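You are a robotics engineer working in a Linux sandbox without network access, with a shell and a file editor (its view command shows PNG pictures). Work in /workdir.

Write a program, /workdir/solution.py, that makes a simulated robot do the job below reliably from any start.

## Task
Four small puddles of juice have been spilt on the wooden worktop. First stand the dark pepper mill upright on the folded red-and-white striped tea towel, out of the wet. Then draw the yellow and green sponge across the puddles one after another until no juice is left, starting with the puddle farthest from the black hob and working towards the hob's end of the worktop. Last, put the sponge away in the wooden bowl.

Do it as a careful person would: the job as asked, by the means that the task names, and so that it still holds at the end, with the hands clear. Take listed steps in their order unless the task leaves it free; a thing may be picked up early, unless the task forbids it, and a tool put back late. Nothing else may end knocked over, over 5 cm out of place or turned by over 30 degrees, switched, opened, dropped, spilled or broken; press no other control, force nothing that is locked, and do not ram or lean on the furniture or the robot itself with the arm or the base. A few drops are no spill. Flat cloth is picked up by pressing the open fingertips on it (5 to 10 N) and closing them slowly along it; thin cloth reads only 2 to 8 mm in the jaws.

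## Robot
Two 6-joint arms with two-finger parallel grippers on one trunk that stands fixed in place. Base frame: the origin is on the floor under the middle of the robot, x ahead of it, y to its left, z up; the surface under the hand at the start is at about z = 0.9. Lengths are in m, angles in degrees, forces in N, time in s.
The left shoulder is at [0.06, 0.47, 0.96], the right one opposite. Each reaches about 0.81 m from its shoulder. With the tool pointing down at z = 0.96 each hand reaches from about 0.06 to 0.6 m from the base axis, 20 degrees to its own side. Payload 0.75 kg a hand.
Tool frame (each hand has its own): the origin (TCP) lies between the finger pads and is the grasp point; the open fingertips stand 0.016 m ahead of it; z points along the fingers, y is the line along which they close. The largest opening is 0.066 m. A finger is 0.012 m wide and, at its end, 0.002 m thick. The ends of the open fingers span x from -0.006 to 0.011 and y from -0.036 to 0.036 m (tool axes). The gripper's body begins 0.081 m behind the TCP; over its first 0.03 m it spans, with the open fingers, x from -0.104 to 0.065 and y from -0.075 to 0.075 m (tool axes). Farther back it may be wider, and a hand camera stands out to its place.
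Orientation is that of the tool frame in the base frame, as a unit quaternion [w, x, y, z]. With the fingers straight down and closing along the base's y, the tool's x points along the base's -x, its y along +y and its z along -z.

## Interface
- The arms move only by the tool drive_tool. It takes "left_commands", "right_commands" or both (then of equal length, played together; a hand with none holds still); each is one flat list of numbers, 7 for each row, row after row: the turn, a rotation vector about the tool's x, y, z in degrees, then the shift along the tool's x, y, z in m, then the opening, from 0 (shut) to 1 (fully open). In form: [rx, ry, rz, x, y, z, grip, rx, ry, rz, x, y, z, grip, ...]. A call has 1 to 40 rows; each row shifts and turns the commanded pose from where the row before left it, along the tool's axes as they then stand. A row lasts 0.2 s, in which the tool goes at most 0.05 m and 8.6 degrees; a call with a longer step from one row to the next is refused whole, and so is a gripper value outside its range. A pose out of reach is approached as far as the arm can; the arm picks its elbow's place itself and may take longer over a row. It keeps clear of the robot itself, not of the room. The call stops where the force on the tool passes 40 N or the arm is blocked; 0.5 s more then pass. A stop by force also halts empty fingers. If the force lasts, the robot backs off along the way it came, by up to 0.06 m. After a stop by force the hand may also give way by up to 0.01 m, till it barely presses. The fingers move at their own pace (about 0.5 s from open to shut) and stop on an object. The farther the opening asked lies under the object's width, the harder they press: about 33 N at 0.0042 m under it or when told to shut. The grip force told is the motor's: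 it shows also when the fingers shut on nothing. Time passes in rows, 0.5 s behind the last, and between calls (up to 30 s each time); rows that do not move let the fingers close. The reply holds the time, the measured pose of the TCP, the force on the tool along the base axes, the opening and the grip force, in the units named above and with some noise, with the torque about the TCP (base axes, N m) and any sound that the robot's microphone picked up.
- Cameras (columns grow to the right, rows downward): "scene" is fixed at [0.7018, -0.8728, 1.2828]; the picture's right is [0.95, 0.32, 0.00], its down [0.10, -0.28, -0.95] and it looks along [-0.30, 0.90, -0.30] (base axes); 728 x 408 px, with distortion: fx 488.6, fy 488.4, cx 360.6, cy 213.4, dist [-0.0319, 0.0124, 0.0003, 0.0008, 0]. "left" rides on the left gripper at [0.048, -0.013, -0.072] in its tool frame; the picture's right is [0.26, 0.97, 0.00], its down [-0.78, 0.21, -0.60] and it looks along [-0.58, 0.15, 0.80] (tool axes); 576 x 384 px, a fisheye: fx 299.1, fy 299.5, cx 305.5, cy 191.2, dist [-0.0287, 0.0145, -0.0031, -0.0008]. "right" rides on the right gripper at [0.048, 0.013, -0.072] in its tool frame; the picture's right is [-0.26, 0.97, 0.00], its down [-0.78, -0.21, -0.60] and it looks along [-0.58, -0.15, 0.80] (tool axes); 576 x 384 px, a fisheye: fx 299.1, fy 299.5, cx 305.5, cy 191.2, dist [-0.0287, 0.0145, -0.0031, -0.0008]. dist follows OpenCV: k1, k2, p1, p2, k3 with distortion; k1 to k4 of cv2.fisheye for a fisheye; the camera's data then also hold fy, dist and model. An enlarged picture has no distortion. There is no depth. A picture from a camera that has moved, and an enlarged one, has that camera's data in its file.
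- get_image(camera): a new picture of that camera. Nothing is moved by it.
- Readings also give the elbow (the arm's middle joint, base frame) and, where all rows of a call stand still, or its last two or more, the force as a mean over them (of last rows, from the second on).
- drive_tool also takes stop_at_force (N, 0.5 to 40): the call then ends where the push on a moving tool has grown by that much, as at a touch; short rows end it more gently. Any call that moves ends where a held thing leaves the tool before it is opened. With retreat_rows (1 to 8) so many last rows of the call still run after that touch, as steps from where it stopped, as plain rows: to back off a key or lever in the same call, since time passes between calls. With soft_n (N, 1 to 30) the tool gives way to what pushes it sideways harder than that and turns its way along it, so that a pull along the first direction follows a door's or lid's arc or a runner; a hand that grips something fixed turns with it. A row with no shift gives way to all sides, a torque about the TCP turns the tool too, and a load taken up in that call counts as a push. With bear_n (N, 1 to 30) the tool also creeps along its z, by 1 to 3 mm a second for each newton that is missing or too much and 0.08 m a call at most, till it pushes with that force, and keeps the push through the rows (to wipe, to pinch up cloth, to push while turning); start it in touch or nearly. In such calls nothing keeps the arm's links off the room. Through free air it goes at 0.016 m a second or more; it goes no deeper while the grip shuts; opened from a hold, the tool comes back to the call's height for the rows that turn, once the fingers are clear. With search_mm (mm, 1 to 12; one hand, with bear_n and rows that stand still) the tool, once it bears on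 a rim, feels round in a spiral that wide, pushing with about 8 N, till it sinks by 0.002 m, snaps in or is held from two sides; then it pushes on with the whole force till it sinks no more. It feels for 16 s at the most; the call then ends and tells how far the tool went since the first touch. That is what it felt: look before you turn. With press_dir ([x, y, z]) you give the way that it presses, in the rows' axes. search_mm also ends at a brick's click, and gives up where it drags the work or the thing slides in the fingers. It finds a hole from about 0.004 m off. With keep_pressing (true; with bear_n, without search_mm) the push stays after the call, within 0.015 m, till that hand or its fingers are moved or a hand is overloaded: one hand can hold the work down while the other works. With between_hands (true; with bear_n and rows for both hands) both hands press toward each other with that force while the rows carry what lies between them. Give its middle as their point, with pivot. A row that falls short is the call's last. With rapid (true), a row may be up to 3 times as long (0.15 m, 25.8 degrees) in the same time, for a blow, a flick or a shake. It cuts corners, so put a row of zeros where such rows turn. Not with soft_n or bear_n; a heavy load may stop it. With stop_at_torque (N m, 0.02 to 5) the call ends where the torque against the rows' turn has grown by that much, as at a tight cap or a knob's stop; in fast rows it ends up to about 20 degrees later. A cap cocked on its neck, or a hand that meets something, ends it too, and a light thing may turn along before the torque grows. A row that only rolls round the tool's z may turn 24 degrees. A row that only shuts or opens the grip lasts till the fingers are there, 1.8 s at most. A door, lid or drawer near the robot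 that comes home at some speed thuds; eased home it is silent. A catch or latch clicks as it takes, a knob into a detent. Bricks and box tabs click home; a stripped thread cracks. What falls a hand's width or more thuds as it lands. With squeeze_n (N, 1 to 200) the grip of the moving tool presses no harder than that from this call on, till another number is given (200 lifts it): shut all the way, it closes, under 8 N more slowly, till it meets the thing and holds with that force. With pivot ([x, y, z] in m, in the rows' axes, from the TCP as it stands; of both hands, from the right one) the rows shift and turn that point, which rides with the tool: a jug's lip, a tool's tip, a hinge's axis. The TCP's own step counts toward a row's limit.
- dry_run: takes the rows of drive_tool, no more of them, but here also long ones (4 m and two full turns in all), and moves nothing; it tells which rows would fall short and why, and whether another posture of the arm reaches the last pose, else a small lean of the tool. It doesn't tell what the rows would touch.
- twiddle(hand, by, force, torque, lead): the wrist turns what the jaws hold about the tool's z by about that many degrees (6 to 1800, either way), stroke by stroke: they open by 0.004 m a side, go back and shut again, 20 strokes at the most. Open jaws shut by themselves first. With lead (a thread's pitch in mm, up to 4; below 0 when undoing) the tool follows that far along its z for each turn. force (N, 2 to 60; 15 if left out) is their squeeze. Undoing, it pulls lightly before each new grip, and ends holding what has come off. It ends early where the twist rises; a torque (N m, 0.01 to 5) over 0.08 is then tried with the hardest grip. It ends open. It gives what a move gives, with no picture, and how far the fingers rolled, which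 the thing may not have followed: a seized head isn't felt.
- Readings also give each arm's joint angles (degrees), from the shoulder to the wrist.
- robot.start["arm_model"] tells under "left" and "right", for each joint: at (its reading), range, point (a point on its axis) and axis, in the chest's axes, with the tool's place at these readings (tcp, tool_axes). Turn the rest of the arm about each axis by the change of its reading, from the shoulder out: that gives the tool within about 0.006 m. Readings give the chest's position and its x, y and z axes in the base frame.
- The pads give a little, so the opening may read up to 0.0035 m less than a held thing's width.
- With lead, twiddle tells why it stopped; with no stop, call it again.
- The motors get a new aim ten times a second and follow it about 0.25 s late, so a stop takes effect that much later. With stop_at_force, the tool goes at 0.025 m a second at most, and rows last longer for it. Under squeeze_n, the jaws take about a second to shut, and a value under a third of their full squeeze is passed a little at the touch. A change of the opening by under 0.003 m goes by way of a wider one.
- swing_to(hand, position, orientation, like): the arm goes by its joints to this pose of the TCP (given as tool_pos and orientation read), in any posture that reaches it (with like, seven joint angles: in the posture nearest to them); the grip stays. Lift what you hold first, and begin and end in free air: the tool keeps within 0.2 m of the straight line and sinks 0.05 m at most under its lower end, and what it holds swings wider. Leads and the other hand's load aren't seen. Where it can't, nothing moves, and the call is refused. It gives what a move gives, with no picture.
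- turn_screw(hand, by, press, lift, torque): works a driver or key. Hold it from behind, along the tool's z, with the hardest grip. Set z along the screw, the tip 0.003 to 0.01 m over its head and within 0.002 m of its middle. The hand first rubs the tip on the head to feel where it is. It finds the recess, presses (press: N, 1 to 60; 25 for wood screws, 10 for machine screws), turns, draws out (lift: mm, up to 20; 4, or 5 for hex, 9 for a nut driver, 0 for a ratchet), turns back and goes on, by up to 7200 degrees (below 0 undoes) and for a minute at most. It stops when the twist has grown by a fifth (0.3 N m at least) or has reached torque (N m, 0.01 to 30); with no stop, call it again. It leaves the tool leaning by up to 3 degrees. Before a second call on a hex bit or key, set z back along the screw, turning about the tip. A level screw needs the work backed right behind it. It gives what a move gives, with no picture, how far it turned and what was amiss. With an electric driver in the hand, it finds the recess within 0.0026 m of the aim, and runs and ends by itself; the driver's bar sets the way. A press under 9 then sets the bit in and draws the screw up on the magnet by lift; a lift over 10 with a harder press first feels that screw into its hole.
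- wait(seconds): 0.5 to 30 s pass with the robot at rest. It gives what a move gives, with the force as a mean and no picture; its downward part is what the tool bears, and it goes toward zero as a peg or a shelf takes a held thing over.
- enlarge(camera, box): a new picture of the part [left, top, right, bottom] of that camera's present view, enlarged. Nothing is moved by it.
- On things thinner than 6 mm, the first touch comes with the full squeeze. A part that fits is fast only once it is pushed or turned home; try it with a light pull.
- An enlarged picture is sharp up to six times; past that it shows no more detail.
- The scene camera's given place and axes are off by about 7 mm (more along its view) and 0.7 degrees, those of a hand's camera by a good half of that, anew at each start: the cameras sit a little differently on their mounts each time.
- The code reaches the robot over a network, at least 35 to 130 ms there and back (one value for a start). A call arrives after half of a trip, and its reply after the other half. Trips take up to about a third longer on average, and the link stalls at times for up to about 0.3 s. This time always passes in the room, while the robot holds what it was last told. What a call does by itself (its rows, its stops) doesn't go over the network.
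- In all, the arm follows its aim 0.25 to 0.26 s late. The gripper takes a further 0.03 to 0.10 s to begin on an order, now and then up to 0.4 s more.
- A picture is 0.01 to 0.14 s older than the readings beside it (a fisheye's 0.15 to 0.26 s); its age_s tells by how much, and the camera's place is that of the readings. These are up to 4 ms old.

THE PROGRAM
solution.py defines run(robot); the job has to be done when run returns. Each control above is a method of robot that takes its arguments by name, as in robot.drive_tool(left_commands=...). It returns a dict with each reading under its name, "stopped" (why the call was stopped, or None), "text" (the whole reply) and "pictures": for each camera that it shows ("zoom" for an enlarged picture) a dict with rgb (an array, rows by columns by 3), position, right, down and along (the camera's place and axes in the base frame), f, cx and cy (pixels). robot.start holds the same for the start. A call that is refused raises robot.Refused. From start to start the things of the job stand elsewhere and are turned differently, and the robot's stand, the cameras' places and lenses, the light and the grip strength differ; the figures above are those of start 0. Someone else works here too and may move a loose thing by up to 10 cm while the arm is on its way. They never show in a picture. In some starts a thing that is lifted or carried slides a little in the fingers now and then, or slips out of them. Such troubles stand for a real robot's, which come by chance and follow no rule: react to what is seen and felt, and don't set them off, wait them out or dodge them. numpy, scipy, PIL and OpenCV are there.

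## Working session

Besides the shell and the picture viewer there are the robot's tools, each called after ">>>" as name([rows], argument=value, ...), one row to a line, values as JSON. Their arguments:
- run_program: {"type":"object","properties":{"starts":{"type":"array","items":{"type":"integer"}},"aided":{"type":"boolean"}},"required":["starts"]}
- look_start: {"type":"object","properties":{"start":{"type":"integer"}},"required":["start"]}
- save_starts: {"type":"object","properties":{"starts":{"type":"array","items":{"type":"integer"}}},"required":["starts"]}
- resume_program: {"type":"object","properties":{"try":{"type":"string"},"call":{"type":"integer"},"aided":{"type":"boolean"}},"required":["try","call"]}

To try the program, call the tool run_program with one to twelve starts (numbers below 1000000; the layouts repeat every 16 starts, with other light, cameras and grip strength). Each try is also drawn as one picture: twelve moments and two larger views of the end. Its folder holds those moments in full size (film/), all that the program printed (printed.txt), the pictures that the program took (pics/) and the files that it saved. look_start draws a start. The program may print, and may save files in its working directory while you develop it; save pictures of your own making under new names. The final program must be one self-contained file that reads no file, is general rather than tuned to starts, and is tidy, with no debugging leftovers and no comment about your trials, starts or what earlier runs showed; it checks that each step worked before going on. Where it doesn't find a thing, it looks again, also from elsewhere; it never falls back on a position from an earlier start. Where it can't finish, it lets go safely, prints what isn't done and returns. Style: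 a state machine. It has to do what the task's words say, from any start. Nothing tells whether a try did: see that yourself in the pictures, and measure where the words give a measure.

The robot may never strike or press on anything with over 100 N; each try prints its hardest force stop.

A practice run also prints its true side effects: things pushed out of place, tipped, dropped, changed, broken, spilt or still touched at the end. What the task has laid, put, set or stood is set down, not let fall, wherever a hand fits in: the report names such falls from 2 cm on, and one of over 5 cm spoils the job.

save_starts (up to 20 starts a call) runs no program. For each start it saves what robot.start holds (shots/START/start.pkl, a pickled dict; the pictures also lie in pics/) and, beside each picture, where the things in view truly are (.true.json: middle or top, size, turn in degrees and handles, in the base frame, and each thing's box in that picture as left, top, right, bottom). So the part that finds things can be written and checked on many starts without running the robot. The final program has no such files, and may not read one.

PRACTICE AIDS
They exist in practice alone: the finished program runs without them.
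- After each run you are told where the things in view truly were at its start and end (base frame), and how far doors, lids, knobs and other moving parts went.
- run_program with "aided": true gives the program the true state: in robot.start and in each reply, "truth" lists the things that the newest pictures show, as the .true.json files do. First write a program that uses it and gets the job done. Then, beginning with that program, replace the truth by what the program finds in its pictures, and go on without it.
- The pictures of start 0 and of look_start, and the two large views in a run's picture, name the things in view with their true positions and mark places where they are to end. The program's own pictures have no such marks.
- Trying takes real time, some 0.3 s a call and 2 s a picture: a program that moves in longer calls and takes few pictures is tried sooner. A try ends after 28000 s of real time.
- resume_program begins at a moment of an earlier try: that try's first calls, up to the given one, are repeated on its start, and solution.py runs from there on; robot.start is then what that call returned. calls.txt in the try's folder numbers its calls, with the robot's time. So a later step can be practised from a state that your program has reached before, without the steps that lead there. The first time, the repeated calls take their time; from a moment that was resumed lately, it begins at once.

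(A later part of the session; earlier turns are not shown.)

```bash
cd /workdir; sed -n 420,1000p solution.py
```

```text
                 [(0.025, 0.072, -0.081), (0.025, 0.072, -0.111), (0.03, 0.03, -0.12), (0.03, 0.03, -0.2)],
                 [(0.03, 0.01, -0.1), (0.065, 0.02, -0.095), (0.065, 0.02, -0.075)],
                 [(-0.025, 0.025, -0.11), (-0.13, 0.025, -0.09)])
    LINK_RADIUS = 0.03
    LONGEST = 0.596     # from shoulder to wrist
    ERROR_SPREAD = np.array([0.02, 0.006, 0.006, 0.06, 0.02, 0.015] + [0.005] * 3 + [0.007] * 3)

    def __init__(self, robot, name):
        self.robot, self.name = robot, name
        self.side = 1 if name == "left" else -1
        self.chain = Chain(robot.start["arm_model"][name], np.array(robot.start["chest position"]))
        self.note(robot.start)
        self.given_mount = self.reading.inverse() @ View(robot.start["pictures"][name]).given
        self.errors = np.zeros(12)      # joint offsets, then shift and turn of the camera on its mount
        self.drift = np.zeros(3)        # what the last picture showed beyond them
        self.samples = []               # (pose read, its posture, the camera's true pose)
        self.tip_rays = self.fingers = None
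        self.grip, self.load = 1.0, 0.0
        self.held = self.hold = None    # the shape in the fingers, and its pose in the tool's frame
        self.anchor()

    def note(self, reply):
        w, x, y, z = reply[self.name + "_orientation"]
        self.reading = Pose(np.array(reply[self.name + "_tool_pos"]), Rotation.from_quat([x, y, z, w]).as_matrix())
        self.gap = reply[self.name + "_finger_gap"]
        self.squeeze = reply[self.name + "_grasp_force"]
        self.joints = reply[self.name + "_joint angles"]

    def anchor(self):
        """Make the commanded pose a known one, since the rows of drive_tool only add to it."""
        for _ in range(4):
            self.aim, posture = self.reading, self.chain.posture(self.reading)
            self.lag = self.trailing(posture, self.aim, 0)
            self.command = self.chain.bent(self.aim, -self.lag, posture)
            x, y, z, w = Rotation.from_matrix(self.command.R).as_quat().tolist()
            try:
                reply = self.robot.swing_to(hand=self.name, position=self.command.p.tolist(),
                                            orientation=[w, x, y, z], like=self.joints)
            except self.robot.Refused:
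                return
            self.note(reply)
            if not reply["stopped"]:
                return

    # -- calibration

    def mount(self, errors):
        return Pose(self.given_mount.p + errors[6:9], turn(errors[9:]) @ self.given_mount.R)

    def true(self, reading):
        return self.chain.bent(reading, self.errors[:6]).shifted(self.drift)

    def as_read(self, pose):
        return self.chain.bent(pose.shifted(-self.drift), -self.errors[:6])

    @property
    def pose(self):
        return self.true(self.reading)

    def learn_fingers(self, views):
        """Find the open fingers, which stay dark in all pictures, and the corners of their tips."""
        light = blur(np.max([view.rgb.max(2) for view in views], 0), 0.6)
        self.fingers = grown(light < 0.55 * np.percentile(light, 90), 3)
        fine, rays = cv2.resize(light, None, fx=4, fy=4), []
        for tip in self.TIPS:
            u, v = views[0].lens(self.given_mount.local(tip)).astype(int)
            window = fine[4 * (v - 40):4 * (v + 45), 4 * (u - 45):4 * (u + 45)]
            rows, columns = np.nonzero(blobs(window < np.percentile(window, [4, 90]).mean(), 1)[0])
            best = np.argmax(-0.6 * np.sign(tip[1]) * columns - rows)
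            rays.append([u - 45.375 + columns[best] / 4, v - 40.375 + rows[best] / 4])
        self.tip_rays = views[0].lens, np.array(rays)

    def add_sample(self, view):
        reading = view.given @ self.given_mount.inverse()
        self.samples.append((reading, self.chain.posture(reading), view))

    def misfit(self, errors, placed=lambda pose: pose):
        """How badly these errors explain the cameras' true poses and the fingertips' pixels."""
        mount = self.mount(errors)
        lens, tips = self.tip_rays
        parts = [errors / self.ERROR_SPREAD, (lens(mount.local(self.TIPS)) - tips).ravel() / 1.2]
        for reading, posture, view in self.samples:
            model, seen = self.chain.bent(reading, errors[:6], posture) @ mount, placed(view.pose)
            parts += [(seen.p - model.p) / 0.001, turn_of(seen.R @ model.R.T) / 0.003]
        return np.concatenate(parts)

    def snap(self):
        """A picture from this hand, posed by the calibration."""
        view = View(self.robot.get_image(camera=self.name)["pictures"][self.name])
        view.pose = self.true(view.given @ self.given_mount.inverse()) @ self.mount(self.errors)
        if self.fingers is not None:
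            view.blind = self.fingers
        return view

    def look(self, worktop):
        """A picture from this hand, posed by the wood grain where it can be; that renews the calibration."""
        view = self.snap()
        if worktop.locate(view):
            self.add_sample(view)
            self.errors = least_squares(self.misfit, self.errors, loss="soft_l1", max_nfev=4).x
            model = self.chain.bent(self.samples[-1][0], self.errors[:6])
            self.drift = (view.pose @ self.mount(self.errors).inverse()).p - model.p
        return view

    # -- room to move

    def body(self, pose):
        """Balls that outline the arm and what it holds: their middles and radii."""
        shoulder, _, elbow, wrist = self.chain.posture(pose)[2][:4]
        links = np.concatenate([np.linspace(shoulder, elbow, 10), np.linspace(elbow, wrist, 10)])
        points = [links, pose.place(self.HAND)]
        if self.held:
            points.append((pose @ self.hold).place(stack((*self.held.size[:3], 0.0))))
        points = np.concatenate(points)
        return points, self.LINK_RADIUS * (np.arange(len(points)) < len(links))

    def strain(self, pose):
        """0 in an easy posture, 1 at the edge of the reach or of a joint, or near a straight wrist."""
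        stretch = self.chain.stretch(pose)
        roll, bend, twist = np.degrees(np.abs(self.chain.posture(pose)[0][3:]))
        return max(0.0, (stretch - 0.53) / 0.058, (0.25 - stretch) / 0.07,
                   (30 - bend) / 17, (bend - 105) / 15, (roll - 95) / 45, (twist - 120) / 40)

    def risk(self, pose, things):
        """The strain, or if that is worse the nearness to things: 1 at a finger's width."""
        points, radii = self.body(pose)
        room = min((thing.clearance(points) - radii).min() for thing in things) if things else 1.0
        return max(self.strain(pose), (0.022 - room) / 0.012)

    def eased(self, pose):
        """The pose, steepened and drawn in as far as an easy posture asks for."""
        inward = -level(heading_of(self.chain.wrist(pose) - self.chain.shoulder))
        options = [Pose.aimed(pose.p + back * inward, pose.heading, max(pose.tilt - steeper, 0))
                   for back, steeper in sorted(product(np.arange(0, 0.25, 0.015), range(0, 40, 6)),
                                               key=lambda change: change[0] + 0.003 * change[1])]
        return next((option for option in options if self.strain(option) < 0.75), pose)

    def route(self, goal, things):
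        """The lowest way to a pose that keeps clear of things and of awkward postures."""
        start = self.true(self.aim)
        allowed = max(1.0, self.risk(start, things), self.risk(goal, things))

        def raised(pose, z):
            return self.eased(Pose.aimed(at_height(pose.p, max(z, pose.p[2])), pose.heading, min(pose.tilt, 35)))

        def excess(way):
            return sum(max(0.0, self.risk(a.toward(b, share), things) - allowed - 0.05)
                       for a, b in zip([start] + way, way) for share in np.linspace(0, 1, 14))

        ways = [[goal]] + [[raised(start, z), raised(goal, z), goal] for z in (0.97, 1.01, 1.06, 1.11, 1.17)]
        return min(ways, key=excess)

    # -- motion

    def trailing(self, posture, pose, direction, share=1.0):
        """How far the joints rest from their commands (rad) after turning in these directions."""
        _, axes, pivots = posture
        out = np.cross(axes[1], UP)
        elbow, wrist, tool = (np.array([pivots[2], pivots[3], pose.p]) - pivots[0]) @ out
        weight = 0.5 * elbow + 0.5 * wrist + (0.3 + 2.0 * self.load) * tool
        sag = np.array([0, 0.35 + 2.0 * weight, 0.54 + self.load, 0, self.load, 0])
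        friction = np.array([0.2, 0.35 + 1.8 * weight, 0.6, 0.4, 0.35, 0.35])
        return np.radians(sag - direction * friction * share)

    def send(self, commands, **options):
        """Drive through commanded poses. Returns whether nothing stopped the arm."""
        rows, last = [], self.command
        for command in commands:
            distance, angle = last.apart(command)
            count = int(max(distance / 0.048, angle / 8.2)) + 1
            for part in [last.toward(command, (i + 1) / count) for i in range(count)]:
                step = last.inverse() @ part
                rows.append([*np.degrees(turn_of(step.R)).tolist(), *step.p.tolist(), float(self.grip)])
                last = part
        self.command = last
        for first in range(0, len(rows), 40):
            flat = [number for row in rows[first:first + 40] for number in row]
            reply = self.robot.drive_tool(**{self.name + "_commands": flat}, **options)
            self.note(reply)
            if reply["stopped"] or "out of reach" in reply["text"]:
                self.anchor()
                return False
        return True

    def follow(self, path, pause=0, **options):
        """Drive through true poses, one a row, leading each joint by what it will trail."""
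        angles, commands = self.chain.posture(self.aim)[0], []
        for pose in path:
            self.aim = self.chain.drawn_in(self.as_read(pose), self.LONGEST)
            posture = self.chain.posture(self.aim)
            step, angles = posture[0] - angles, posture[0]
            moving = np.clip(np.abs(step) / np.radians(0.12), 0, 1)
            self.lag += moving * (self.trailing(posture, self.aim, np.sign(step)) - self.lag)
            commands.append(self.chain.bent(self.aim, -self.lag, posture))
        return self.send(commands + commands[-1:] * pause, **options)

    def line(self, poses, speed):
        """Poses, one a row, on straight lines through these, easing into and out of each."""
        path, last = [], self.true(self.aim)
        for pose in poses:
            distance, angle = last.apart(pose)
            count = int(max(distance, angle * 0.004) / (speed * ROW_TIME)) + 2
            shares = np.arange(1, count + 1) / count
            path += [last.toward(pose, s - 0.09 * np.sin(2 * np.pi * s)) for s in shares]
            last = pose
        return path

    def move(self, *poses, speed=0.12, pause=0):
        """Go through these poses. Friction alone can stop a stretched arm, so it is tried once more, slowly."""
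        for pose in poses:
            for pace in (speed, speed / 2):
                arrived = self.follow(self.line([pose], pace), pause * (pose is poses[-1]))
                if self.held and not self.gripping:
                    raise Setback(f"the {self.held.name} slipped out of the fingers")
                if arrived:
                    break
            else:
                raise Setback(f"the {self.name} arm was stopped")

    def set_down(self, pose, deepest=0.024):
        """Sink in small steps from just above this pose till what is held stands. Returns whether it does."""
        offsets = []
        for depth in np.arange(-0.018, deepest, 0.003):
            self.move(pose.shifted(-depth * UP), speed=0.04)
            offsets.append(self.pose.p[2] - pose.p[2] + depth)
            if offsets[-1] > min(offsets) + 0.0045:
                return True
        return False

    def settle(self, pose, within=(0.003, 0.001, 0.003), rounds=6):
        """In free air, correct the hand till it is this near the pose (along, across, up)."""
        frame = np.array([level(pose.heading), pose.R[:, 1], UP])
        for _ in range(rounds):
            if np.all(np.abs(frame @ (self.pose.p - pose.p)) <= within):
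                return True
            self.aim = self.as_read(pose)
            posture, now = self.chain.posture(self.aim), self.chain.posture(self.reading)[0]
            short, self.lag = posture[0] - now, now - self.chain.posture(self.command)[0]
            edge = self.trailing(posture, self.aim, np.sign(short), 0.8)
            stuck = (np.abs(short) > np.radians(0.05)) & (short * (self.lag - edge) > 0)
            self.lag[stuck] = edge[stuck]
            self.send([self.chain.bent(self.aim, -self.lag, posture)] * 2)
        return bool(np.all(np.abs(frame @ (self.pose.p - pose.p)) <= within))

    def set_grip(self, opening, **options):
        self.grip = opening / OPENING
        for _ in range(4):
            if self.send([self.command], **options):
                break

    @property
    def gripping(self):
        return self.squeeze > 2.0 and self.gap > 0.01

    def take(self, thing, squeeze, load):
        """Close on a thing with this force. Returns whether it is held."""
        self.set_grip(0.0, squeeze_n=squeeze)
        self.send([self.command] * 3)
        if self.gripping:
            askew = 0.0 if thing.shape.round else wrapped(thing.yaw - self.pose.heading, 180)
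            thing = thing._replace(yaw=self.pose.heading + askew)
            self.held, self.hold, self.load = thing.shape, self.pose.inverse() @ thing.pose, load
        return self.gripping

    def carried(self):
        """Where the held thing is."""
        foot = self.pose @ self.hold
        return Sighting(self.held, foot.p, heading_of(foot.R[:, 0]))

    def holding(self, foot):
        """The tool's pose that gives the held thing this one."""
        return foot @ self.hold.inverse()

    def let_go(self):
        self.held, self.load = None, 0.0
        if self.grip < 1:
            self.set_grip(OPENING)


def calibrate(arms, worktop, views, others):
    """Fit both arms' errors to overlapping pictures, and lay those down as the worktop's map."""
    for arm in arms:
        arm.learn_fingers(views[arm])
        for view in views[arm]:
            view.blind = arm.fingers
    everything = [view for arm in arms for view in views[arm]] + others
    joined = [view for view, support in zip(everything, worktop.join(everything)) if support >= 30]
    for arm in arms:
        arm.samples = []
        for view in views[arm]:
            if view in joined:
                arm.add_sample(view)
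    if min(len(arm.samples) for arm in arms) < 3:
        return False

    def placing(x):
        """The joined pictures may still lie shifted, turned and scaled on the worktop as a whole."""
        middle, R = at_height(WORK_CENTRE, TOP), turn(x[2] * UP)
        return lambda pose: Pose(middle + [x[0], x[1], 0] + (1 + x[3]) * R @ (pose.p - middle), R @ pose.R)

    def misfit(x):
        return np.concatenate([arm.misfit(errors, placing(x)) for arm, errors in zip(arms, x[4:].reshape(-1, 12))])

    fit = least_squares(misfit, np.zeros(4 + 12 * len(arms)), loss="soft_l1", x_scale=0.01).x
    for arm, errors in zip(arms, fit[4:].reshape(-1, 12)):
        arm.errors = errors
    for view in joined:
        view.pose = placing(fit)(view.pose)
        worktop.add(view)
    return True


# ---------------------------------------------------------------- finding things

def ramp(value, low, high):
    return np.clip((value - low) / (high - low), 0, 1)


def darkness(view):
    red, green, _ = view.tones
    return ramp(np.maximum(red, green - 0.2), -0.5, -1.9)


def greenness(view):
    red, green, _ = view.tones
    return ramp(green - red, 0.3, 0.75)


def green_or_yellow(view):
    red, green, blue = view.tones
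    return (green > red) & (2 * green - red - blue > 0.3) & ~view.blind


def brownness(view):
    red, green, blue = view.tones
    return ramp(red - blue, 0.12, 0.45) * ramp(green - red, 0.15, 0.0) * ramp(red, -1.0, -0.6)


def stripes(view):
    """Red, and what lies between it."""
    red, green, blue = view.tones
    redness = ramp(red - green, 0.3, 0.65) * ramp(red, -1.3, -0.9) * ramp(blue - green, -0.15, 0.1)
    return cv2.morphologyEx(redness * ~view.blind, cv2.MORPH_CLOSE, disc(13))


def stack(*layers):
    """Corners of a convex body made of level rounded rectangles: (length, width, corner radius, height)."""
    arc = np.radians(np.arange(0, 360, 10) + 5)
    rim = np.stack([np.cos(arc), np.sin(arc)], -1)
    return np.concatenate([np.c_[np.sign(rim) * [a / 2 - r, b / 2 - r] + r * rim, np.full(len(arc), z)]
                           for a, b, r, z in layers])


def round_stack(*layers):
    return stack(*[(2 * r, 2 * r, r, z) for r, z in layers])


class Shape(NamedTuple):
    """A kind of thing: the room it takes, and the corners and colour of the part that is looked for."""
    name: str
    size: tuple         # length, width, corner radius, height
    corners: np.ndarray
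    colour: Callable
    shaded: float = 0.0     # below this height its outline is lost in its shadow

    @property
    def height(self):
        return self.size[3]

    @property
    def round(self):
        return self.size[0] == 2 * self.size[2]


class Sighting(NamedTuple):
    shape: Shape
    p: np.ndarray       # the middle of its foot
    yaw: float          # the heading of its long axis
    quality: float = 0.0

    @property
    def pose(self):
        return Pose(self.p, turn(np.radians(self.yaw) * UP))

    def beside(self, points):
        """How far points lie outside its footprint."""
        length, width, radius, _ = self.shape.size
        over = np.abs(self.pose.local(points)[..., :2]) - [length / 2 - radius, width / 2 - radius]
        return np.linalg.norm(np.maximum(over, 0), axis=-1) + np.minimum(over.max(-1), 0) - radius

    def envelope(self, margin):
        length, width, radius, height = self.shape.size
        return self.pose.place(stack(*[(length + 2 * margin, width + 2 * margin, radius + margin, z)
                                       for z in (0.0, height + margin)]))

    def clearance(self, points):
        return np.maximum(self.beside(points), points[..., 2] - self.p[2] - self.shape.height)


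MILL = Shape("pepper mill", (0.06, 0.06, 0.03, 0.13),
             round_stack((0.0294, 0.0813), (0.0294, 0.127), (0.0275, 0.129)), darkness)
TOWEL = Shape("tea towel", (0.155, 0.155, 0.005, 0.017),
              stack((0.146, 0.146, 0.005, 0.006), (0.144, 0.144, 0.005, 0.014)), stripes)
SPONGE = Shape("sponge", (0.09, 0.06, 0.008, 0.032),
               stack((0.089, 0.059, 0.008, 0.026), (0.089, 0.059, 0.008, 0.032)), greenness)
TUMBLED_SPONGES = [Shape("sponge", (length, width, 0.008, height),       # upside down, on its side, on its end
                         stack((length, width, 0.006, 0.002), (length, width, 0.006, height)), green_or_yellow)
                   for length, width, height in ((0.09, 0.06, 0.032), (0.09, 0.032, 0.06), (0.06, 0.032, 0.09))]
BOWL = Shape("bowl", (0.15, 0.15, 0.075, 0.062),
             round_stack((0.035, 0.0), (0.055, 0.015), (0.068, 0.038), (0.073, 0.061)), brownness, 0.05)


def outline(corners, eye, count=72):
    """Points evenly along a convex body's outline as seen from eye, and the outward normals there."""
    along = unit(corners.mean(0) - eye)
    right = unit(np.cross(along, UP + [1e-3, 0, 0]))
    seen = (corners - eye) @ np.array([right, np.cross(along, right), along]).T
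    flat = seen[:, :2] / np.maximum(seen[:, 2:], 1e-3)
    hull = cv2.convexHull(flat.astype(np.float32), returnPoints=False).ravel()
    hull = np.append(hull, hull[0])
    length = np.append(0, np.cumsum(np.linalg.norm(np.diff(flat[hull], axis=0), axis=1)))
    marks = (np.arange(count) + 0.5) * length[-1] / count
    edge = np.searchsorted(length, marks) - 1
    a, b = corners[hull[edge]], corners[hull[edge + 1]]
    points = a + (b - a) * ((marks - length[edge]) / (length[edge + 1] - length[edge]))[:, None]
    normals = unit(np.cross(b - a, points - eye))
    return points, normals * np.sign(((points - corners.mean(0)) * normals).sum(1))[:, None]


def edges_near(view, image, points, normals, reach):
    """How far out along each normal the image drops, whether it does so, and whether that can be seen."""
    offsets = np.linspace(-1.5 * reach, 1.5 * reach, 31)
    line = points[:, None] + offsets[:, None] * normals[:, None]
    profile = view.sample(image, line)
    drop = profile[:, :-4] - profile[:, 4:]
    peak = np.argmax(drop * (1 - 0.3 * (offsets[2:-2] / reach) ** 2), 1)[:, None]
    weight = np.maximum(drop, 0) ** 2 * (np.abs(np.arange(27) - peak) <= 4) + 1e-12
    found = profile[:, :12].max(1) - profile[:, -12:].min(1) > 0.25
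    seen = view.sees(line)[:, 4:-4].all(1)
    return (weight @ offsets[2:-2]) / weight.sum(1), found & seen & (drop.max(1) > 0.08), seen


def robust_step(rows, softnesses, spread, taken=0.0):
    """The step that best meets rows of slopes and misses, outliers aside, and keeps all steps within their spread."""
    slopes, misses, step = rows[:, :-1], rows[:, -1], np.zeros(len(spread))
    for softness in softnesses:
        weighted = slopes.T / (1 + ((misses - slopes @ step) / softness) ** 2)
        step = np.linalg.solve(weighted @ slopes + np.diag(spread ** -2), weighted @ misses - taken / spread ** 2)
    return step


def fit_outline(guess, views, images):
    """Slide and turn a thing on its level till its outline lies on the pictures' edges."""
    shape = guess.shape
    for reach in np.geomspace(0.18 * shape.size[1] + 0.004, 0.004, 5).tolist() + [0.004]:
        rows, fill, total = [], [], 0
        for view, image in zip(views, images):
            corners = guess.pose.place(shape.corners)
            pixel = np.linalg.norm(corners.mean(0) - view.pose.p) / view.focal[0]
            points, normals = outline(corners, view.pose.p)
            shift, found, seen = edges_near(view, image, points, normals, max(reach, 3 * pixel))
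            seen &= points[:, 2] - guess.p[2] > shape.shaded
            swing = (np.cross(UP, points - guess.p) * normals).sum(1) * (not shape.round)
            rows.append(np.c_[normals[:, :2], swing, shift][found & seen] / (0.0006 + pixel))
            fill += list(view.sample(image, (0.7 * points + 0.3 * corners.mean(0))[None])[0, seen])
            total += seen.sum()
        rows = np.concatenate(rows)
        if len(rows) < 15:
            return guess._replace(quality=0.0)
        step = robust_step(rows, (400 * reach, 200 * reach, 150 * reach), np.array([0.01, 0.01, 1 / 0.3]))
        matched = (np.abs(rows[:, 3] - rows[:, :3] @ step) < 1.5).sum()
        guess = Sighting(shape, guess.p + [step[0], step[1], 0], guess.yaw + np.degrees(step[2]),
                         float(matched / max(total, 40) * np.mean(fill)))
    return guess


def within_reach(points):
    return np.all(np.abs(points[..., :2] - WORK_CENTRE) < WORK_REACH, -1)


def find(shape, views, centre=WORK_CENTRE, reach=WORK_REACH, base=TOP):
    """The best place for a thing of this shape on the level base, or None. Right at centre a faint match will do."""
    images = [shape.colour(view) for view in views]
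    grid = plane(centre, reach, 0.006, base)
    middle = shape.corners.mean(0)
    radius = np.abs(shape.corners[:, 1]).max()
    core = [middle + 0.6 * radius * level(angle) for angle in range(0, 360, 60)]
    ring = [middle + 1.9 * radius * level(angle) for angle in range(0, 360, 45)]
    score, seen = np.zeros(grid.shape[:2]), np.zeros(grid.shape[:2])
    for view, image in zip(views, images):
        layers = np.dstack([image * ~view.blind, ~view.blind])
        inside, outside = (np.mean([view.sample(layers, grid + p) for p in part], 0) for part in (core, ring))
        score += inside[..., 0] - 0.6 * outside[..., 0] * inside[..., 1]
        seen += inside[..., 1]
    score /= seen + 0.4
    peaks = (score >= cv2.dilate(score, disc(4))) & (score > 0.15) & within_reach(grid)
    places = [at_height(centre, base), *grid[peaks][np.argsort(-score[peaks])][:5]]
    fits = [fit_outline(Sighting(shape, place, yaw), views, images)
            for place in places for yaw in ((0,) if shape.round else range(0, 180, 36))]
    best = max(fits, key=lambda fit: fit.quality)
    fits += [fit_outline(best._replace(p=best.p + 0.008 * level(angle)), views, images) for angle in range(0, 360, 90)]
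    best = max(fits, key=lambda fit: fit.quality)
    return best if within_reach(best.p) and best.quality >= (0.22 if span(best.p, centre) < 0.01 else 0.35) else None


def band_edge(eye, angle):
    """The near side of the edge between the mill's bright band and black head, and its normals as seen from eye."""
    rim = np.array([level(heading_of(eye) + part) for part in np.linspace(-angle, angle, 25)])
    points = 0.0297 * rim + MILL.corners[0, 2] * UP
    return points, unit(np.cross(points - eye, np.cross(UP, rim)))


def mill_slide(view, tool, hold):
    """The held mill's pose in the tool's frame if it has slid or swung from this one, else None.

    The place of the band's edge tells how high the mill hangs, and its curve how it leans.
    """
    spread = np.array([0.04, 0.3, 0.008, 0.002, 0.03])     # of its turn about x and y and of its shift
    foot, rises = tool @ hold, np.arange(-0.07, 0.03, 0.001)
    side = band_edge(foot.local(view.pose.p), 24)[0] + rises[:, None, None] * UP
    light = np.median(view.sample(np.log(view.red), foot.place(side)), 1)
    contrast = [light[i - 4:i - 1].min() - light[i + 2:i + 16].max() for i in range(4, len(light) - 16)]
    if max(contrast) < 0.6:
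        return None
    change = rough = np.array([0, 0, 0, 0, rises[4 + np.argmax(contrast)]])
    pivot = foot.local(tool.p)

    def moved(change):
        swing = turn([*change[:2], 0])
        return hold @ Pose(pivot + swing @ (change[2:] - pivot), swing)

    for angle, reach in [(30, 0.004), (42, 0.004)] + [(55, 0.003)] * 3 + [(55, 0.002)] * 8:
        foot = tool @ moved(change)
        points, normals = band_edge(foot.local(view.pose.p), angle)
        shift, found, _ = edges_near(view, -view.red / 100, foot.place(points), normals @ foot.R.T, reach)
        slopes = np.c_[np.cross(points - foot.local(tool.p), normals)[:, :2], normals]
        change = change + robust_step(np.c_[slopes, shift][found] / 0.0003, (20, 6, 2, 1.5), spread, change)
    if np.mean(found & (np.abs(shift) < 0.0005)) < 0.6:
        change = rough
    return moved(change) if abs(change[4]) > 0.004 or abs(np.degrees(change[1])) > 5 else None


def sponge_stayed(views, near):
    """Whether between two pictures the sponge has kept its place near this point, and not ridden with the camera."""
    def overlap(first, second):
        return (np.sum(first & second) + 40) / (np.sum(first | second) + 40)

    def on_level(height):
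        grid = plane(near, 0.07, 0.002, near[2] + height)
        seen = views[0].sees(grid) & views[1].sees(grid)
        return overlap(*(seen & (view.sample(greenness(view), grid) > 0.5) for view in views))

    in_picture = overlap(*(np.any(blobs(shrunk(green_or_yellow(view), 2), 1)[:1], 0) for view in views))
    return in_picture < 0.7 and max(map(on_level, np.arange(-0.006, 0.04, 0.006))) > 0.8


def standing_out(view, weights, least, grid, step):
    """Where on a level grid this mix of the tones exceeds that of the wood around, and where wood is seen."""
    red, green, blue = view.tones
    plain = ~view.blind & (red > -0.45) & (np.abs(green - red) < 0.3) & (blue - red < 0.35)
    tint, seen = cv2.split(view.sample(np.dstack([np.dstack(view.tones) @ weights, shrunk(plain, 2)]), grid))
    seen = seen > 0.99
    if not seen.any():
        return seen, seen
    tint = np.where(seen, tint - np.median(tint[seen]), 0)
    around = cv2.medianBlur(np.clip(128 + 200 * tint, 0, 255).astype(np.uint8), 2 * int(0.045 / step) + 1)
    return binary_fill_holes(seen & (tint - (around - 128.0) / 200 > least)), seen


def find_puddles(views, things):
    """The points of each puddle, the plainest first. Views agree on it, and dry wood lies all round it."""
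    step = 0.002
    grid = plane(WORK_CENTRE, WORK_REACH, step, TOP)
    yellower = (-0.8, 1.8, -1.0), 0.085
    wet, plain, seen = np.sum([(*standing_out(view, *yellower, grid, step), view.sees(grid)) for view in views], 0)
    agreed = binary_fill_holes(shrunk(grown((wet >= 2) & (wet >= 0.25 * plain), 2), 2))
    found = []
    for part in blobs(grown(shrunk(agreed, 3), 5) & agreed, 0.0005 / step ** 2):
        ring = grown(part, 9) & ~grown(part, 3)
        dry = (plain - wet)[ring].sum() / seen[ring].sum()
        puddle = grid[part]
```

```bash
cd /workdir; sed -n 1000,1340p solution.py
```

```text
        puddle = grid[part]
        if dry > 0.7 and np.ptp(puddle, axis=0).max() < 0.085 and all(
                thing.beside(puddle.mean(0)) > 0.02 for thing in things):
            found.append((dry * plain[part].sum() / seen[part].sum(), puddle))
    return [puddle for _, puddle in sorted(found, key=lambda entry: -entry[0])]


def juice_left(view, puddle):
    """The points about a puddle that are still wet, not merely damp; None if not all of it is in view."""
    step = 0.001
    grid = plane(puddle.mean(0), 0.08, step, TOP)
    distance = KDTree(puddle).query(grid)[0]
    duller = (-1.0, 0.3, -0.13), 0.07
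    wet, seen = standing_out(view, *duller, grid, step)
    if seen[distance < 0.003].mean() < 0.95:
        return None
    parts = blobs(wet & (distance < 0.012), 8)
    return np.concatenate([grid[:0, 0]] + [grid[part] for part in parts if shrunk(part, 1).any()])


def find_hob(views):
    """The middle of the largest black patch between the worktop's two ends, or None."""
    grid = plane((0.9, 0.0), (0.6, 1.3), 0.01, TOP + 0.01)

    def layers(view):
        red, green, blue = view.tones
        wood = (red > -0.45) & (np.abs(green - red) < 0.15) & (np.abs(blue - red) < 0.3)
        return cv2.split(view.sample(np.dstack([red < -0.7, wood, np.ones_like(wood)]) * ~view.blind[..., None], grid))

    dark, wood, seen = np.sum([layers(view) for view in views], 0)
    front = grid[:, 0, 0] < WORK_CENTRE[0] + 0.2
    wooden = (wood > 0.5 * seen)[front].mean(0, keepdims=True) > 0.45
    between_ends = np.any(blobs(shrunk(grown(wooden, 8), 10), 1)[:1], 0)
    black = blobs(shrunk((dark > 0.6 * seen) & (seen > 0.9) & between_ends, 4), 40)
    return grid[black[0]].mean(0) if black else None


# ---------------------------------------------------------------- choosing poses

MILL_GRIP_HEIGHT = 0.063    # on the jar, under the head that turns
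SPONGE_GRIP_HEIGHT = 0.031
SPONGE_DROP = 0.021         # let go this high over its bed, it sinks out of the jaws that it all but fills
SPONGE_SQUEEZE = 9          # N, which does not wring it out
PRESSING_HEIGHT = 0.044     # the fingertips dent the sponge's top
SHOVING_GAP = 0.042
WORST_RISK = 1.15           # of a pose that is still tried


def cheapest(options):
    return min(options, key=lambda option: option[0])


def bearing(arm, point):
    return heading_of(point - arm.chain.shoulder)


def vantage(arm, target, swing=0.0, distance=0.3, farthest=0.42):
    """A high pose on the arm's own side from which its camera sees the target between the fingers."""
    out = np.clip(span(target, arm.chain.shoulder) - distance, 0.24, farthest)
    point = at_height(arm.chain.shoulder + out * level(bearing(arm, target) + swing), TOP + 0.25)
    point[0] = max(point[0], 0.22)
    tilt = np.degrees(np.arctan2(span(point, target) + 0.07, 0.3)) - 26
    return arm.eased(Pose.aimed(point, heading_of(target - point), np.clip(tilt, 0, 35)))


def plan_mill_grip(arm, mill, things):
    def option(swing, tilt):
        heading = bearing(arm, mill.p) + swing
        pose = Pose.aimed(mill.p + MILL_GRIP_HEIGHT * UP - 0.001 * level(heading), heading, tilt)
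        return max(arm.risk(pose, things), 0.6) + abs(swing) / 200 + tilt / 100, pose

    return cheapest(option(swing, tilt) for swing in range(-20, 21, 10) for tilt in (42, 48, 54))[1]


def plan_mill_place(arm, towel, things):
    """The pose of the held mill's foot on the towel."""
    def option(swing):
        foot = Sighting(MILL, towel.p + TOWEL.height * UP, bearing(arm, towel.p) + swing).pose
        return max(arm.risk(arm.holding(foot), things), 0.6) + abs(swing) / 200, foot

    return cheapest(option(swing) for swing in range(-60, 61, 10))[1]


def sponge_grips(arm, sponge, wiping_reach):
    """Cost and pose of each way to hold the sponge across its width, given how far it has to be put out."""
    radial = bearing(arm, sponge.p)
    along = radial + wrapped(sponge.yaw - radial, 180)
    for tilt, offset in product((38, 46, 54), (0.008, 0.015, 0.022)):
        pose = Pose.aimed(sponge.p + SPONGE_GRIP_HEIGHT * UP - offset * level(along), along, tilt)
        outmost = at_height(arm.chain.shoulder + (wiping_reach - offset - 0.032) * level(0), pose.p[2])
        wiping = (arm.chain.stretch(Pose.aimed(outmost, 0, tilt)) - 0.53) / 0.058
        yield max(wiping, 0.3) + tilt / 100 + 8 * offset, pose


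def plan_sponge_grip(arm, sponge, things, wiping_reach):
    """The risk of the best grip, and its pose."""
    def option(cost, pose):
        risk = arm.risk(pose, things)
        return cost + max(risk, 0.5), risk, pose

    return cheapest(option(*grip) for grip in sponge_grips(arm, sponge, wiping_reach))[1:]


def plan_straddle(arm, grip, sponge, things):
    """The way down to a grip on the sponge, which is all but as wide as the open jaws.

    The hand rolls so that one fingertip gets down beside the sponge first. That one pushes the sponge
    along while the hand rolls back, which leaves all the play to the other as it passes the edge.
    """
    def option(side):
        tip, across = Pose(np.array([0.011, -side * OPENING / 2, 0.016]), np.eye(3)), side * grip.R[:, 1]
        way = [Pose(at_height((grip @ tip).p + nudge * across, sponge.p[2] + sponge.shape.height + height),
                    turn(np.radians(side * roll) * level(grip.heading)) @ grip.R) @ tip.inverse()
               for nudge, height, roll in ((-0.004, 0.01, 13), (-0.004, -0.005, 13),
                                           (0.0, -0.006, 11), (0.0058, -0.007, 0))]
        return (max(0.8 - 0.1 * side, *(arm.risk(pose, things) for pose in way)),
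                way + [grip.shifted(0.004 * across)])

    return cheapest(option(side) for side in (1, -1))[1]


def plan_shove(arms, wiper, sponge, things, juice, wiping_reach):
    """How to drag and twist the sponge by its top to where the wiper can grip it: arm, first and last pose."""
    def room(point):
        return np.array([thing.beside(point) for thing in things] + [span(point, spot) - 0.03 for spot in juice])

    goals, least = [], np.minimum(0.065, room(sponge.p) - 0.002)
    for shift in plane((0, 0), 0.09, 0.03, 0.0).reshape(-1, 3):
        if all(np.all(room(sponge.p + share * shift) > least) for share in np.linspace(0.25, 1, 4)):
            for swing in (-20, 0, 20):
                twist = wrapped(bearing(wiper, sponge.p + shift) + swing - sponge.yaw, 180)
                for part in (twist, twist / 2):
                    goal = sponge._replace(p=sponge.p + shift, yaw=sponge.yaw + part)
                    risk = wiper.risk(cheapest(sponge_grips(wiper, goal, wiping_reach))[1], things)
                    if np.linalg.norm(shift) > 0.01 or abs(part) > 10:
                        goals.append((max(risk, 0.5) + 3 * np.linalg.norm(shift) + abs(part) / 500, goal))
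    options = []
    for arm, swing, tilt, offset in product(arms, range(-40, 41, 10), (50, 57, 64), (0.008, 0.018)):
        heading = bearing(arm, sponge.p) + swing
        first = Pose.aimed(sponge.p + PRESSING_HEIGHT * UP - offset * level(heading), heading, tilt)
        first_risk = arm.risk(first, things)
        if first_risk < 1:
            hold = sponge.pose.inverse() @ first
            edge = sponge.beside(first.place([(0.008, y * SHOVING_GAP, 0.016) for y in (-0.5, 0.5)])).max()
            own = 70 * max(edge + 0.016, 0) + 5 * offset + tilt / 500 + 0.3 * (arm is not wiper)
            for cost, goal in sorted(goals, key=lambda entry: entry[0])[:40]:
                last = goal.pose @ hold
                risk = max(first_risk, *(arm.risk(first.toward(last, share), things) for share in (0.5, 1)))
                if risk < 1:
                    options.append((cost + own + 0.6 * max(risk, 0.5), arm, first, last))
    return cheapest(options)[1:] if options else None


def plan_stroke(arm, juice, later, things):
    """The ends of a sideways stroke that covers this juice and spares the later puddles."""
    middle = at_height(juice.mean(0), TOP)
    later = np.concatenate([juice[:0], *later])
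    tool = arm.hold.inverse()

    def end(foot, heading, side):
        """The farthest place to one side that the sponge may go to."""
        for run in (0.055, 0.04, 0.025, 0.01, -0.005):
            sponge = Sighting(SPONGE, foot + side * run * level(heading + 90), heading)
            pose = sponge.pose @ tool
            risk = arm.risk(pose, things)
            spared = sponge.beside(later).min(initial=1.0) > 0.004
            if spared and risk < max(1.0, arm.strain(pose) + 1e-6) and risk < WORST_RISK:
                break
        return run, risk + 0.5 * (not spared), pose

    def option(swing, back):
        heading = bearing(arm, middle) + swing
        foot = middle - back * level(heading)
        margin = SPONGE.size[0] / 2 - np.abs((juice - foot) @ level(heading)).max()
        (run_a, risk_a, a), (run_b, risk_b, b) = end(foot, heading, 1), end(foot, heading, -1)
        cost = (max(risk_a, risk_b, 0.5) + 40 * max(0.016 - margin, 0) - 4 * (run_a + run_b)
                + 20 * max(0.06 - run_a - run_b, 0) + abs(heading - arm.pose.heading) / 300)
        return (cost, a, b) if run_a >= run_b else (cost, b, a)

    return cheapest(option(swing, back) for swing in range(-50, 51, 10) for back in (0, 0.006, 0.012, 0.018))[1:]


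def plan_withdrawal(arm, puddle, things):
    """Where to hold the sponge so that the other hand has a clear view of a puddle."""
    tool = arm.hold.inverse()

    def option(direction, swing):
        foot = puddle.mean(0) + 0.14 * level(direction) + 0.03 * UP
        pose = Sighting(SPONGE, foot, bearing(arm, foot) + swing).pose @ tool
        return (max(arm.risk(pose, things), 0.6) + abs(direction + 120) / 200
                + abs(pose.heading - arm.pose.heading) / 100), pose

    return cheapest(option(direction, swing) for direction in range(-135, 46, 15) for swing in range(-40, 41, 10))[1]


def plan_release(arm, bowl):
    """The pose from which the sponge drops onto its bed in the bowl, with room under the open hand."""
    wall = np.linspace((0.055, 0.015), (0.073, 0.06), 12)
    held_tilt = arm.hold.inverse().tilt

    def option(swing, steeper):
        pose = Pose.aimed(bowl.p, bearing(arm, bowl.p) + swing, held_tilt - steeper)
        middle = (pose @ arm.hold).place(SPONGE.height / 2 * UP)
        pose = pose.shifted(bowl.p + (0.037 + SPONGE_DROP) * UP - middle)
        hand = pose.place(arm.HAND) - bowl.p - SPONGE_DROP / 2 * UP
        room = KDTree(wall).query(np.c_[np.hypot(hand[:, 0], hand[:, 1]), hand[:, 2]])[0].min()
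        return max(arm.strain(pose), 0.6, (0.019 - room) / 0.011) + steeper / 60 + abs(swing) / 300, pose

    return cheapest(option(swing, steeper) for swing in range(-40, 41, 20) for steeper in range(0, 29, 4))[1]


# ---------------------------------------------------------------- the job

class Job:
    """The state machine. Each state does one step, checks it and returns the next state."""

    SURVEY = [((0.26, 0.52, 1.17), 0, 8), ((0.30, 0.37, 1.16), 0, 3), ((0.38, 0.22, 1.13), -15, 12),
              ((0.38, 0.05, 1.08), -25, 24), ((0.33, -0.03, 1.08), -70, 35)]    # for the left hand
    PUDDLES = 4
    STROKES = 5         # over one puddle
    RETRIES = 7         # after one and the same setback
    PATIENCE = 24       # visits to one state

    def __init__(self, robot):
        self.robot = robot
        self.arms = self.left, self.right = Arm(robot, "left"), Arm(robot, "right")
        self.worktop = Worktop()
        self.scene_fix = None       # from the scene camera's given pose to its true one
        self.things = {}            # the last sighting of each, by name
        self.puddles = None         # those still to wipe, in their order
        self.remnant = None         # what a stroke has left of the first
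        self.strokes = 0            # over it so far
        self.shoves = 0             # since the sponge was last gripped
        self.juice_stayed = False
        self.plan = None
        self.mill_done = self.sponge_done = False
        self.visits, self.setbacks = Counter(), Counter()

    def run(self):
        state = self.choose
        while state:
            self.visits[state] += state != self.choose
            if self.visits[state] > self.PATIENCE or max(self.setbacks.values(), default=0) > self.RETRIES:
                state = self.give_up
            try:
                state = state()
            except (Setback, self.robot.Refused) as setback:
                if str(setback) not in self.setbacks:
                    print(f"{state.__name__}: {setback}")
                self.setbacks[str(setback)] += 1
                state = None if state == self.give_up else self.recover
        self.report()

    def report(self):
        undone = [text for done, text in ((self.mill_done, "the pepper mill is not on the towel"),
                                          (self.puddles == [] and not self.juice_stayed, "not all juice is wiped up"),
                                          (self.sponge_done, "the sponge is not in the bowl")) if not done]
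        print("Not done: " + "; ".join(undone) + "." if undone else "Done.")

    # -- seeing

    def thing(self, shape):
        return self.things[shape.name]

    def obstacles(self, *but):
        skipped = [shape.name for shape in (*but, self.left.held, self.right.held) if shape]
        return [thing for name, thing in self.things.items() if name not in skipped]

    def level_at(self, point):
        return TOP + TOWEL.height * (self.thing(TOWEL).beside(point) < 0)

    def without_arms(self, view, arms):
        for arm in arms:
            points, radii = arm.body(arm.pose)
            view.hide(points, radii + 0.014)
        return view

    def hand_view(self, arm):
        return self.without_arms(arm.look(self.worktop), [other for other in self.arms if other is not arm])

    def scene_view(self):
        view = View(self.robot.get_image(camera="scene")["pictures"]["scene"])
        view.pose = self.scene_fix @ view.given
        return self.without_arms(view, self.arms)

    def close_up(self, camera, view, point, radius):
        """An enlarged picture of the worktop about a point, without the things in front of it."""
        zoom = View(self.robot.enlarge(camera=camera, box=view.box(point, radius))["pictures"]["zoom"])
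        zoom.pose = view.pose @ view.given.inverse() @ zoom.given
        for thing in self.obstacles() + [arm.carried() for arm in self.arms if arm.held]:
            zoom.cover(thing.envelope(0.006))
        return zoom

    def sight(self, shape, views, reach=0.16):
        """Find a thing near where it was last seen. Returns how far off it is, or None."""
        last = self.thing(shape)

        def search(form):
            found = find(form, views, last.p, reach, last.p[2])
            if found and shape is not TOWEL and self.level_at(found.p) != found.p[2]:
                found = find(form, views, found.p, 0.06, self.level_at(found.p))
            return found

        found = search(shape)
        if shape is SPONGE and not (found and found.quality > 0.6):
            for other in filter(None, map(search, TUMBLED_SPONGES)):
                if other.quality > (found.quality + 0.25 * (found.shape is SPONGE) if found else 0.45):
                    found = other
        if not found:
            return None
        twist = wrapped(found.yaw - last.yaw, 180)
        self.things[shape.name] = found._replace(yaw=last.yaw + twist)
        return span(found.p, last.p) + abs(twist) / 1000 * (shape is SPONGE)

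    def look_for(self, shape, *arms):
        """Find a thing afresh with these hands and the scene camera, if need be from other sides."""
        views = []
        for swing, reach in ((0, 0.16), (20, 0.25), (-20, 0.5)):
            for arm in arms:
                self.travel(arm, vantage(arm, self.thing(shape).p, swing * arm.side))
                views.append(self.hand_view(arm))
            shift = self.sight(shape, views + [self.scene_view()], reach)
            if shift is not None:
                return shift
        raise Setback(f"the {shape.name} is not to be seen")

    def seen_in_place(self, arm, shape, tolerance):
        """Look from where the hand is. Returns whether the thing still is where the plan has it."""
        shift = self.sight(shape, [self.hand_view(arm)])
        if shift is None or shift > tolerance:
            self.back_off(arm)
        if shift is None:
            self.look_for(shape, arm)
        return shift is not None and shift <= tolerance

    def mill_has_slid(self):
        hold = mill_slide(self.left.snap(), self.left.pose, self.left.hold)
        self.left.hold = hold or self.left.hold
        return hold is not None

    # -- moving
```

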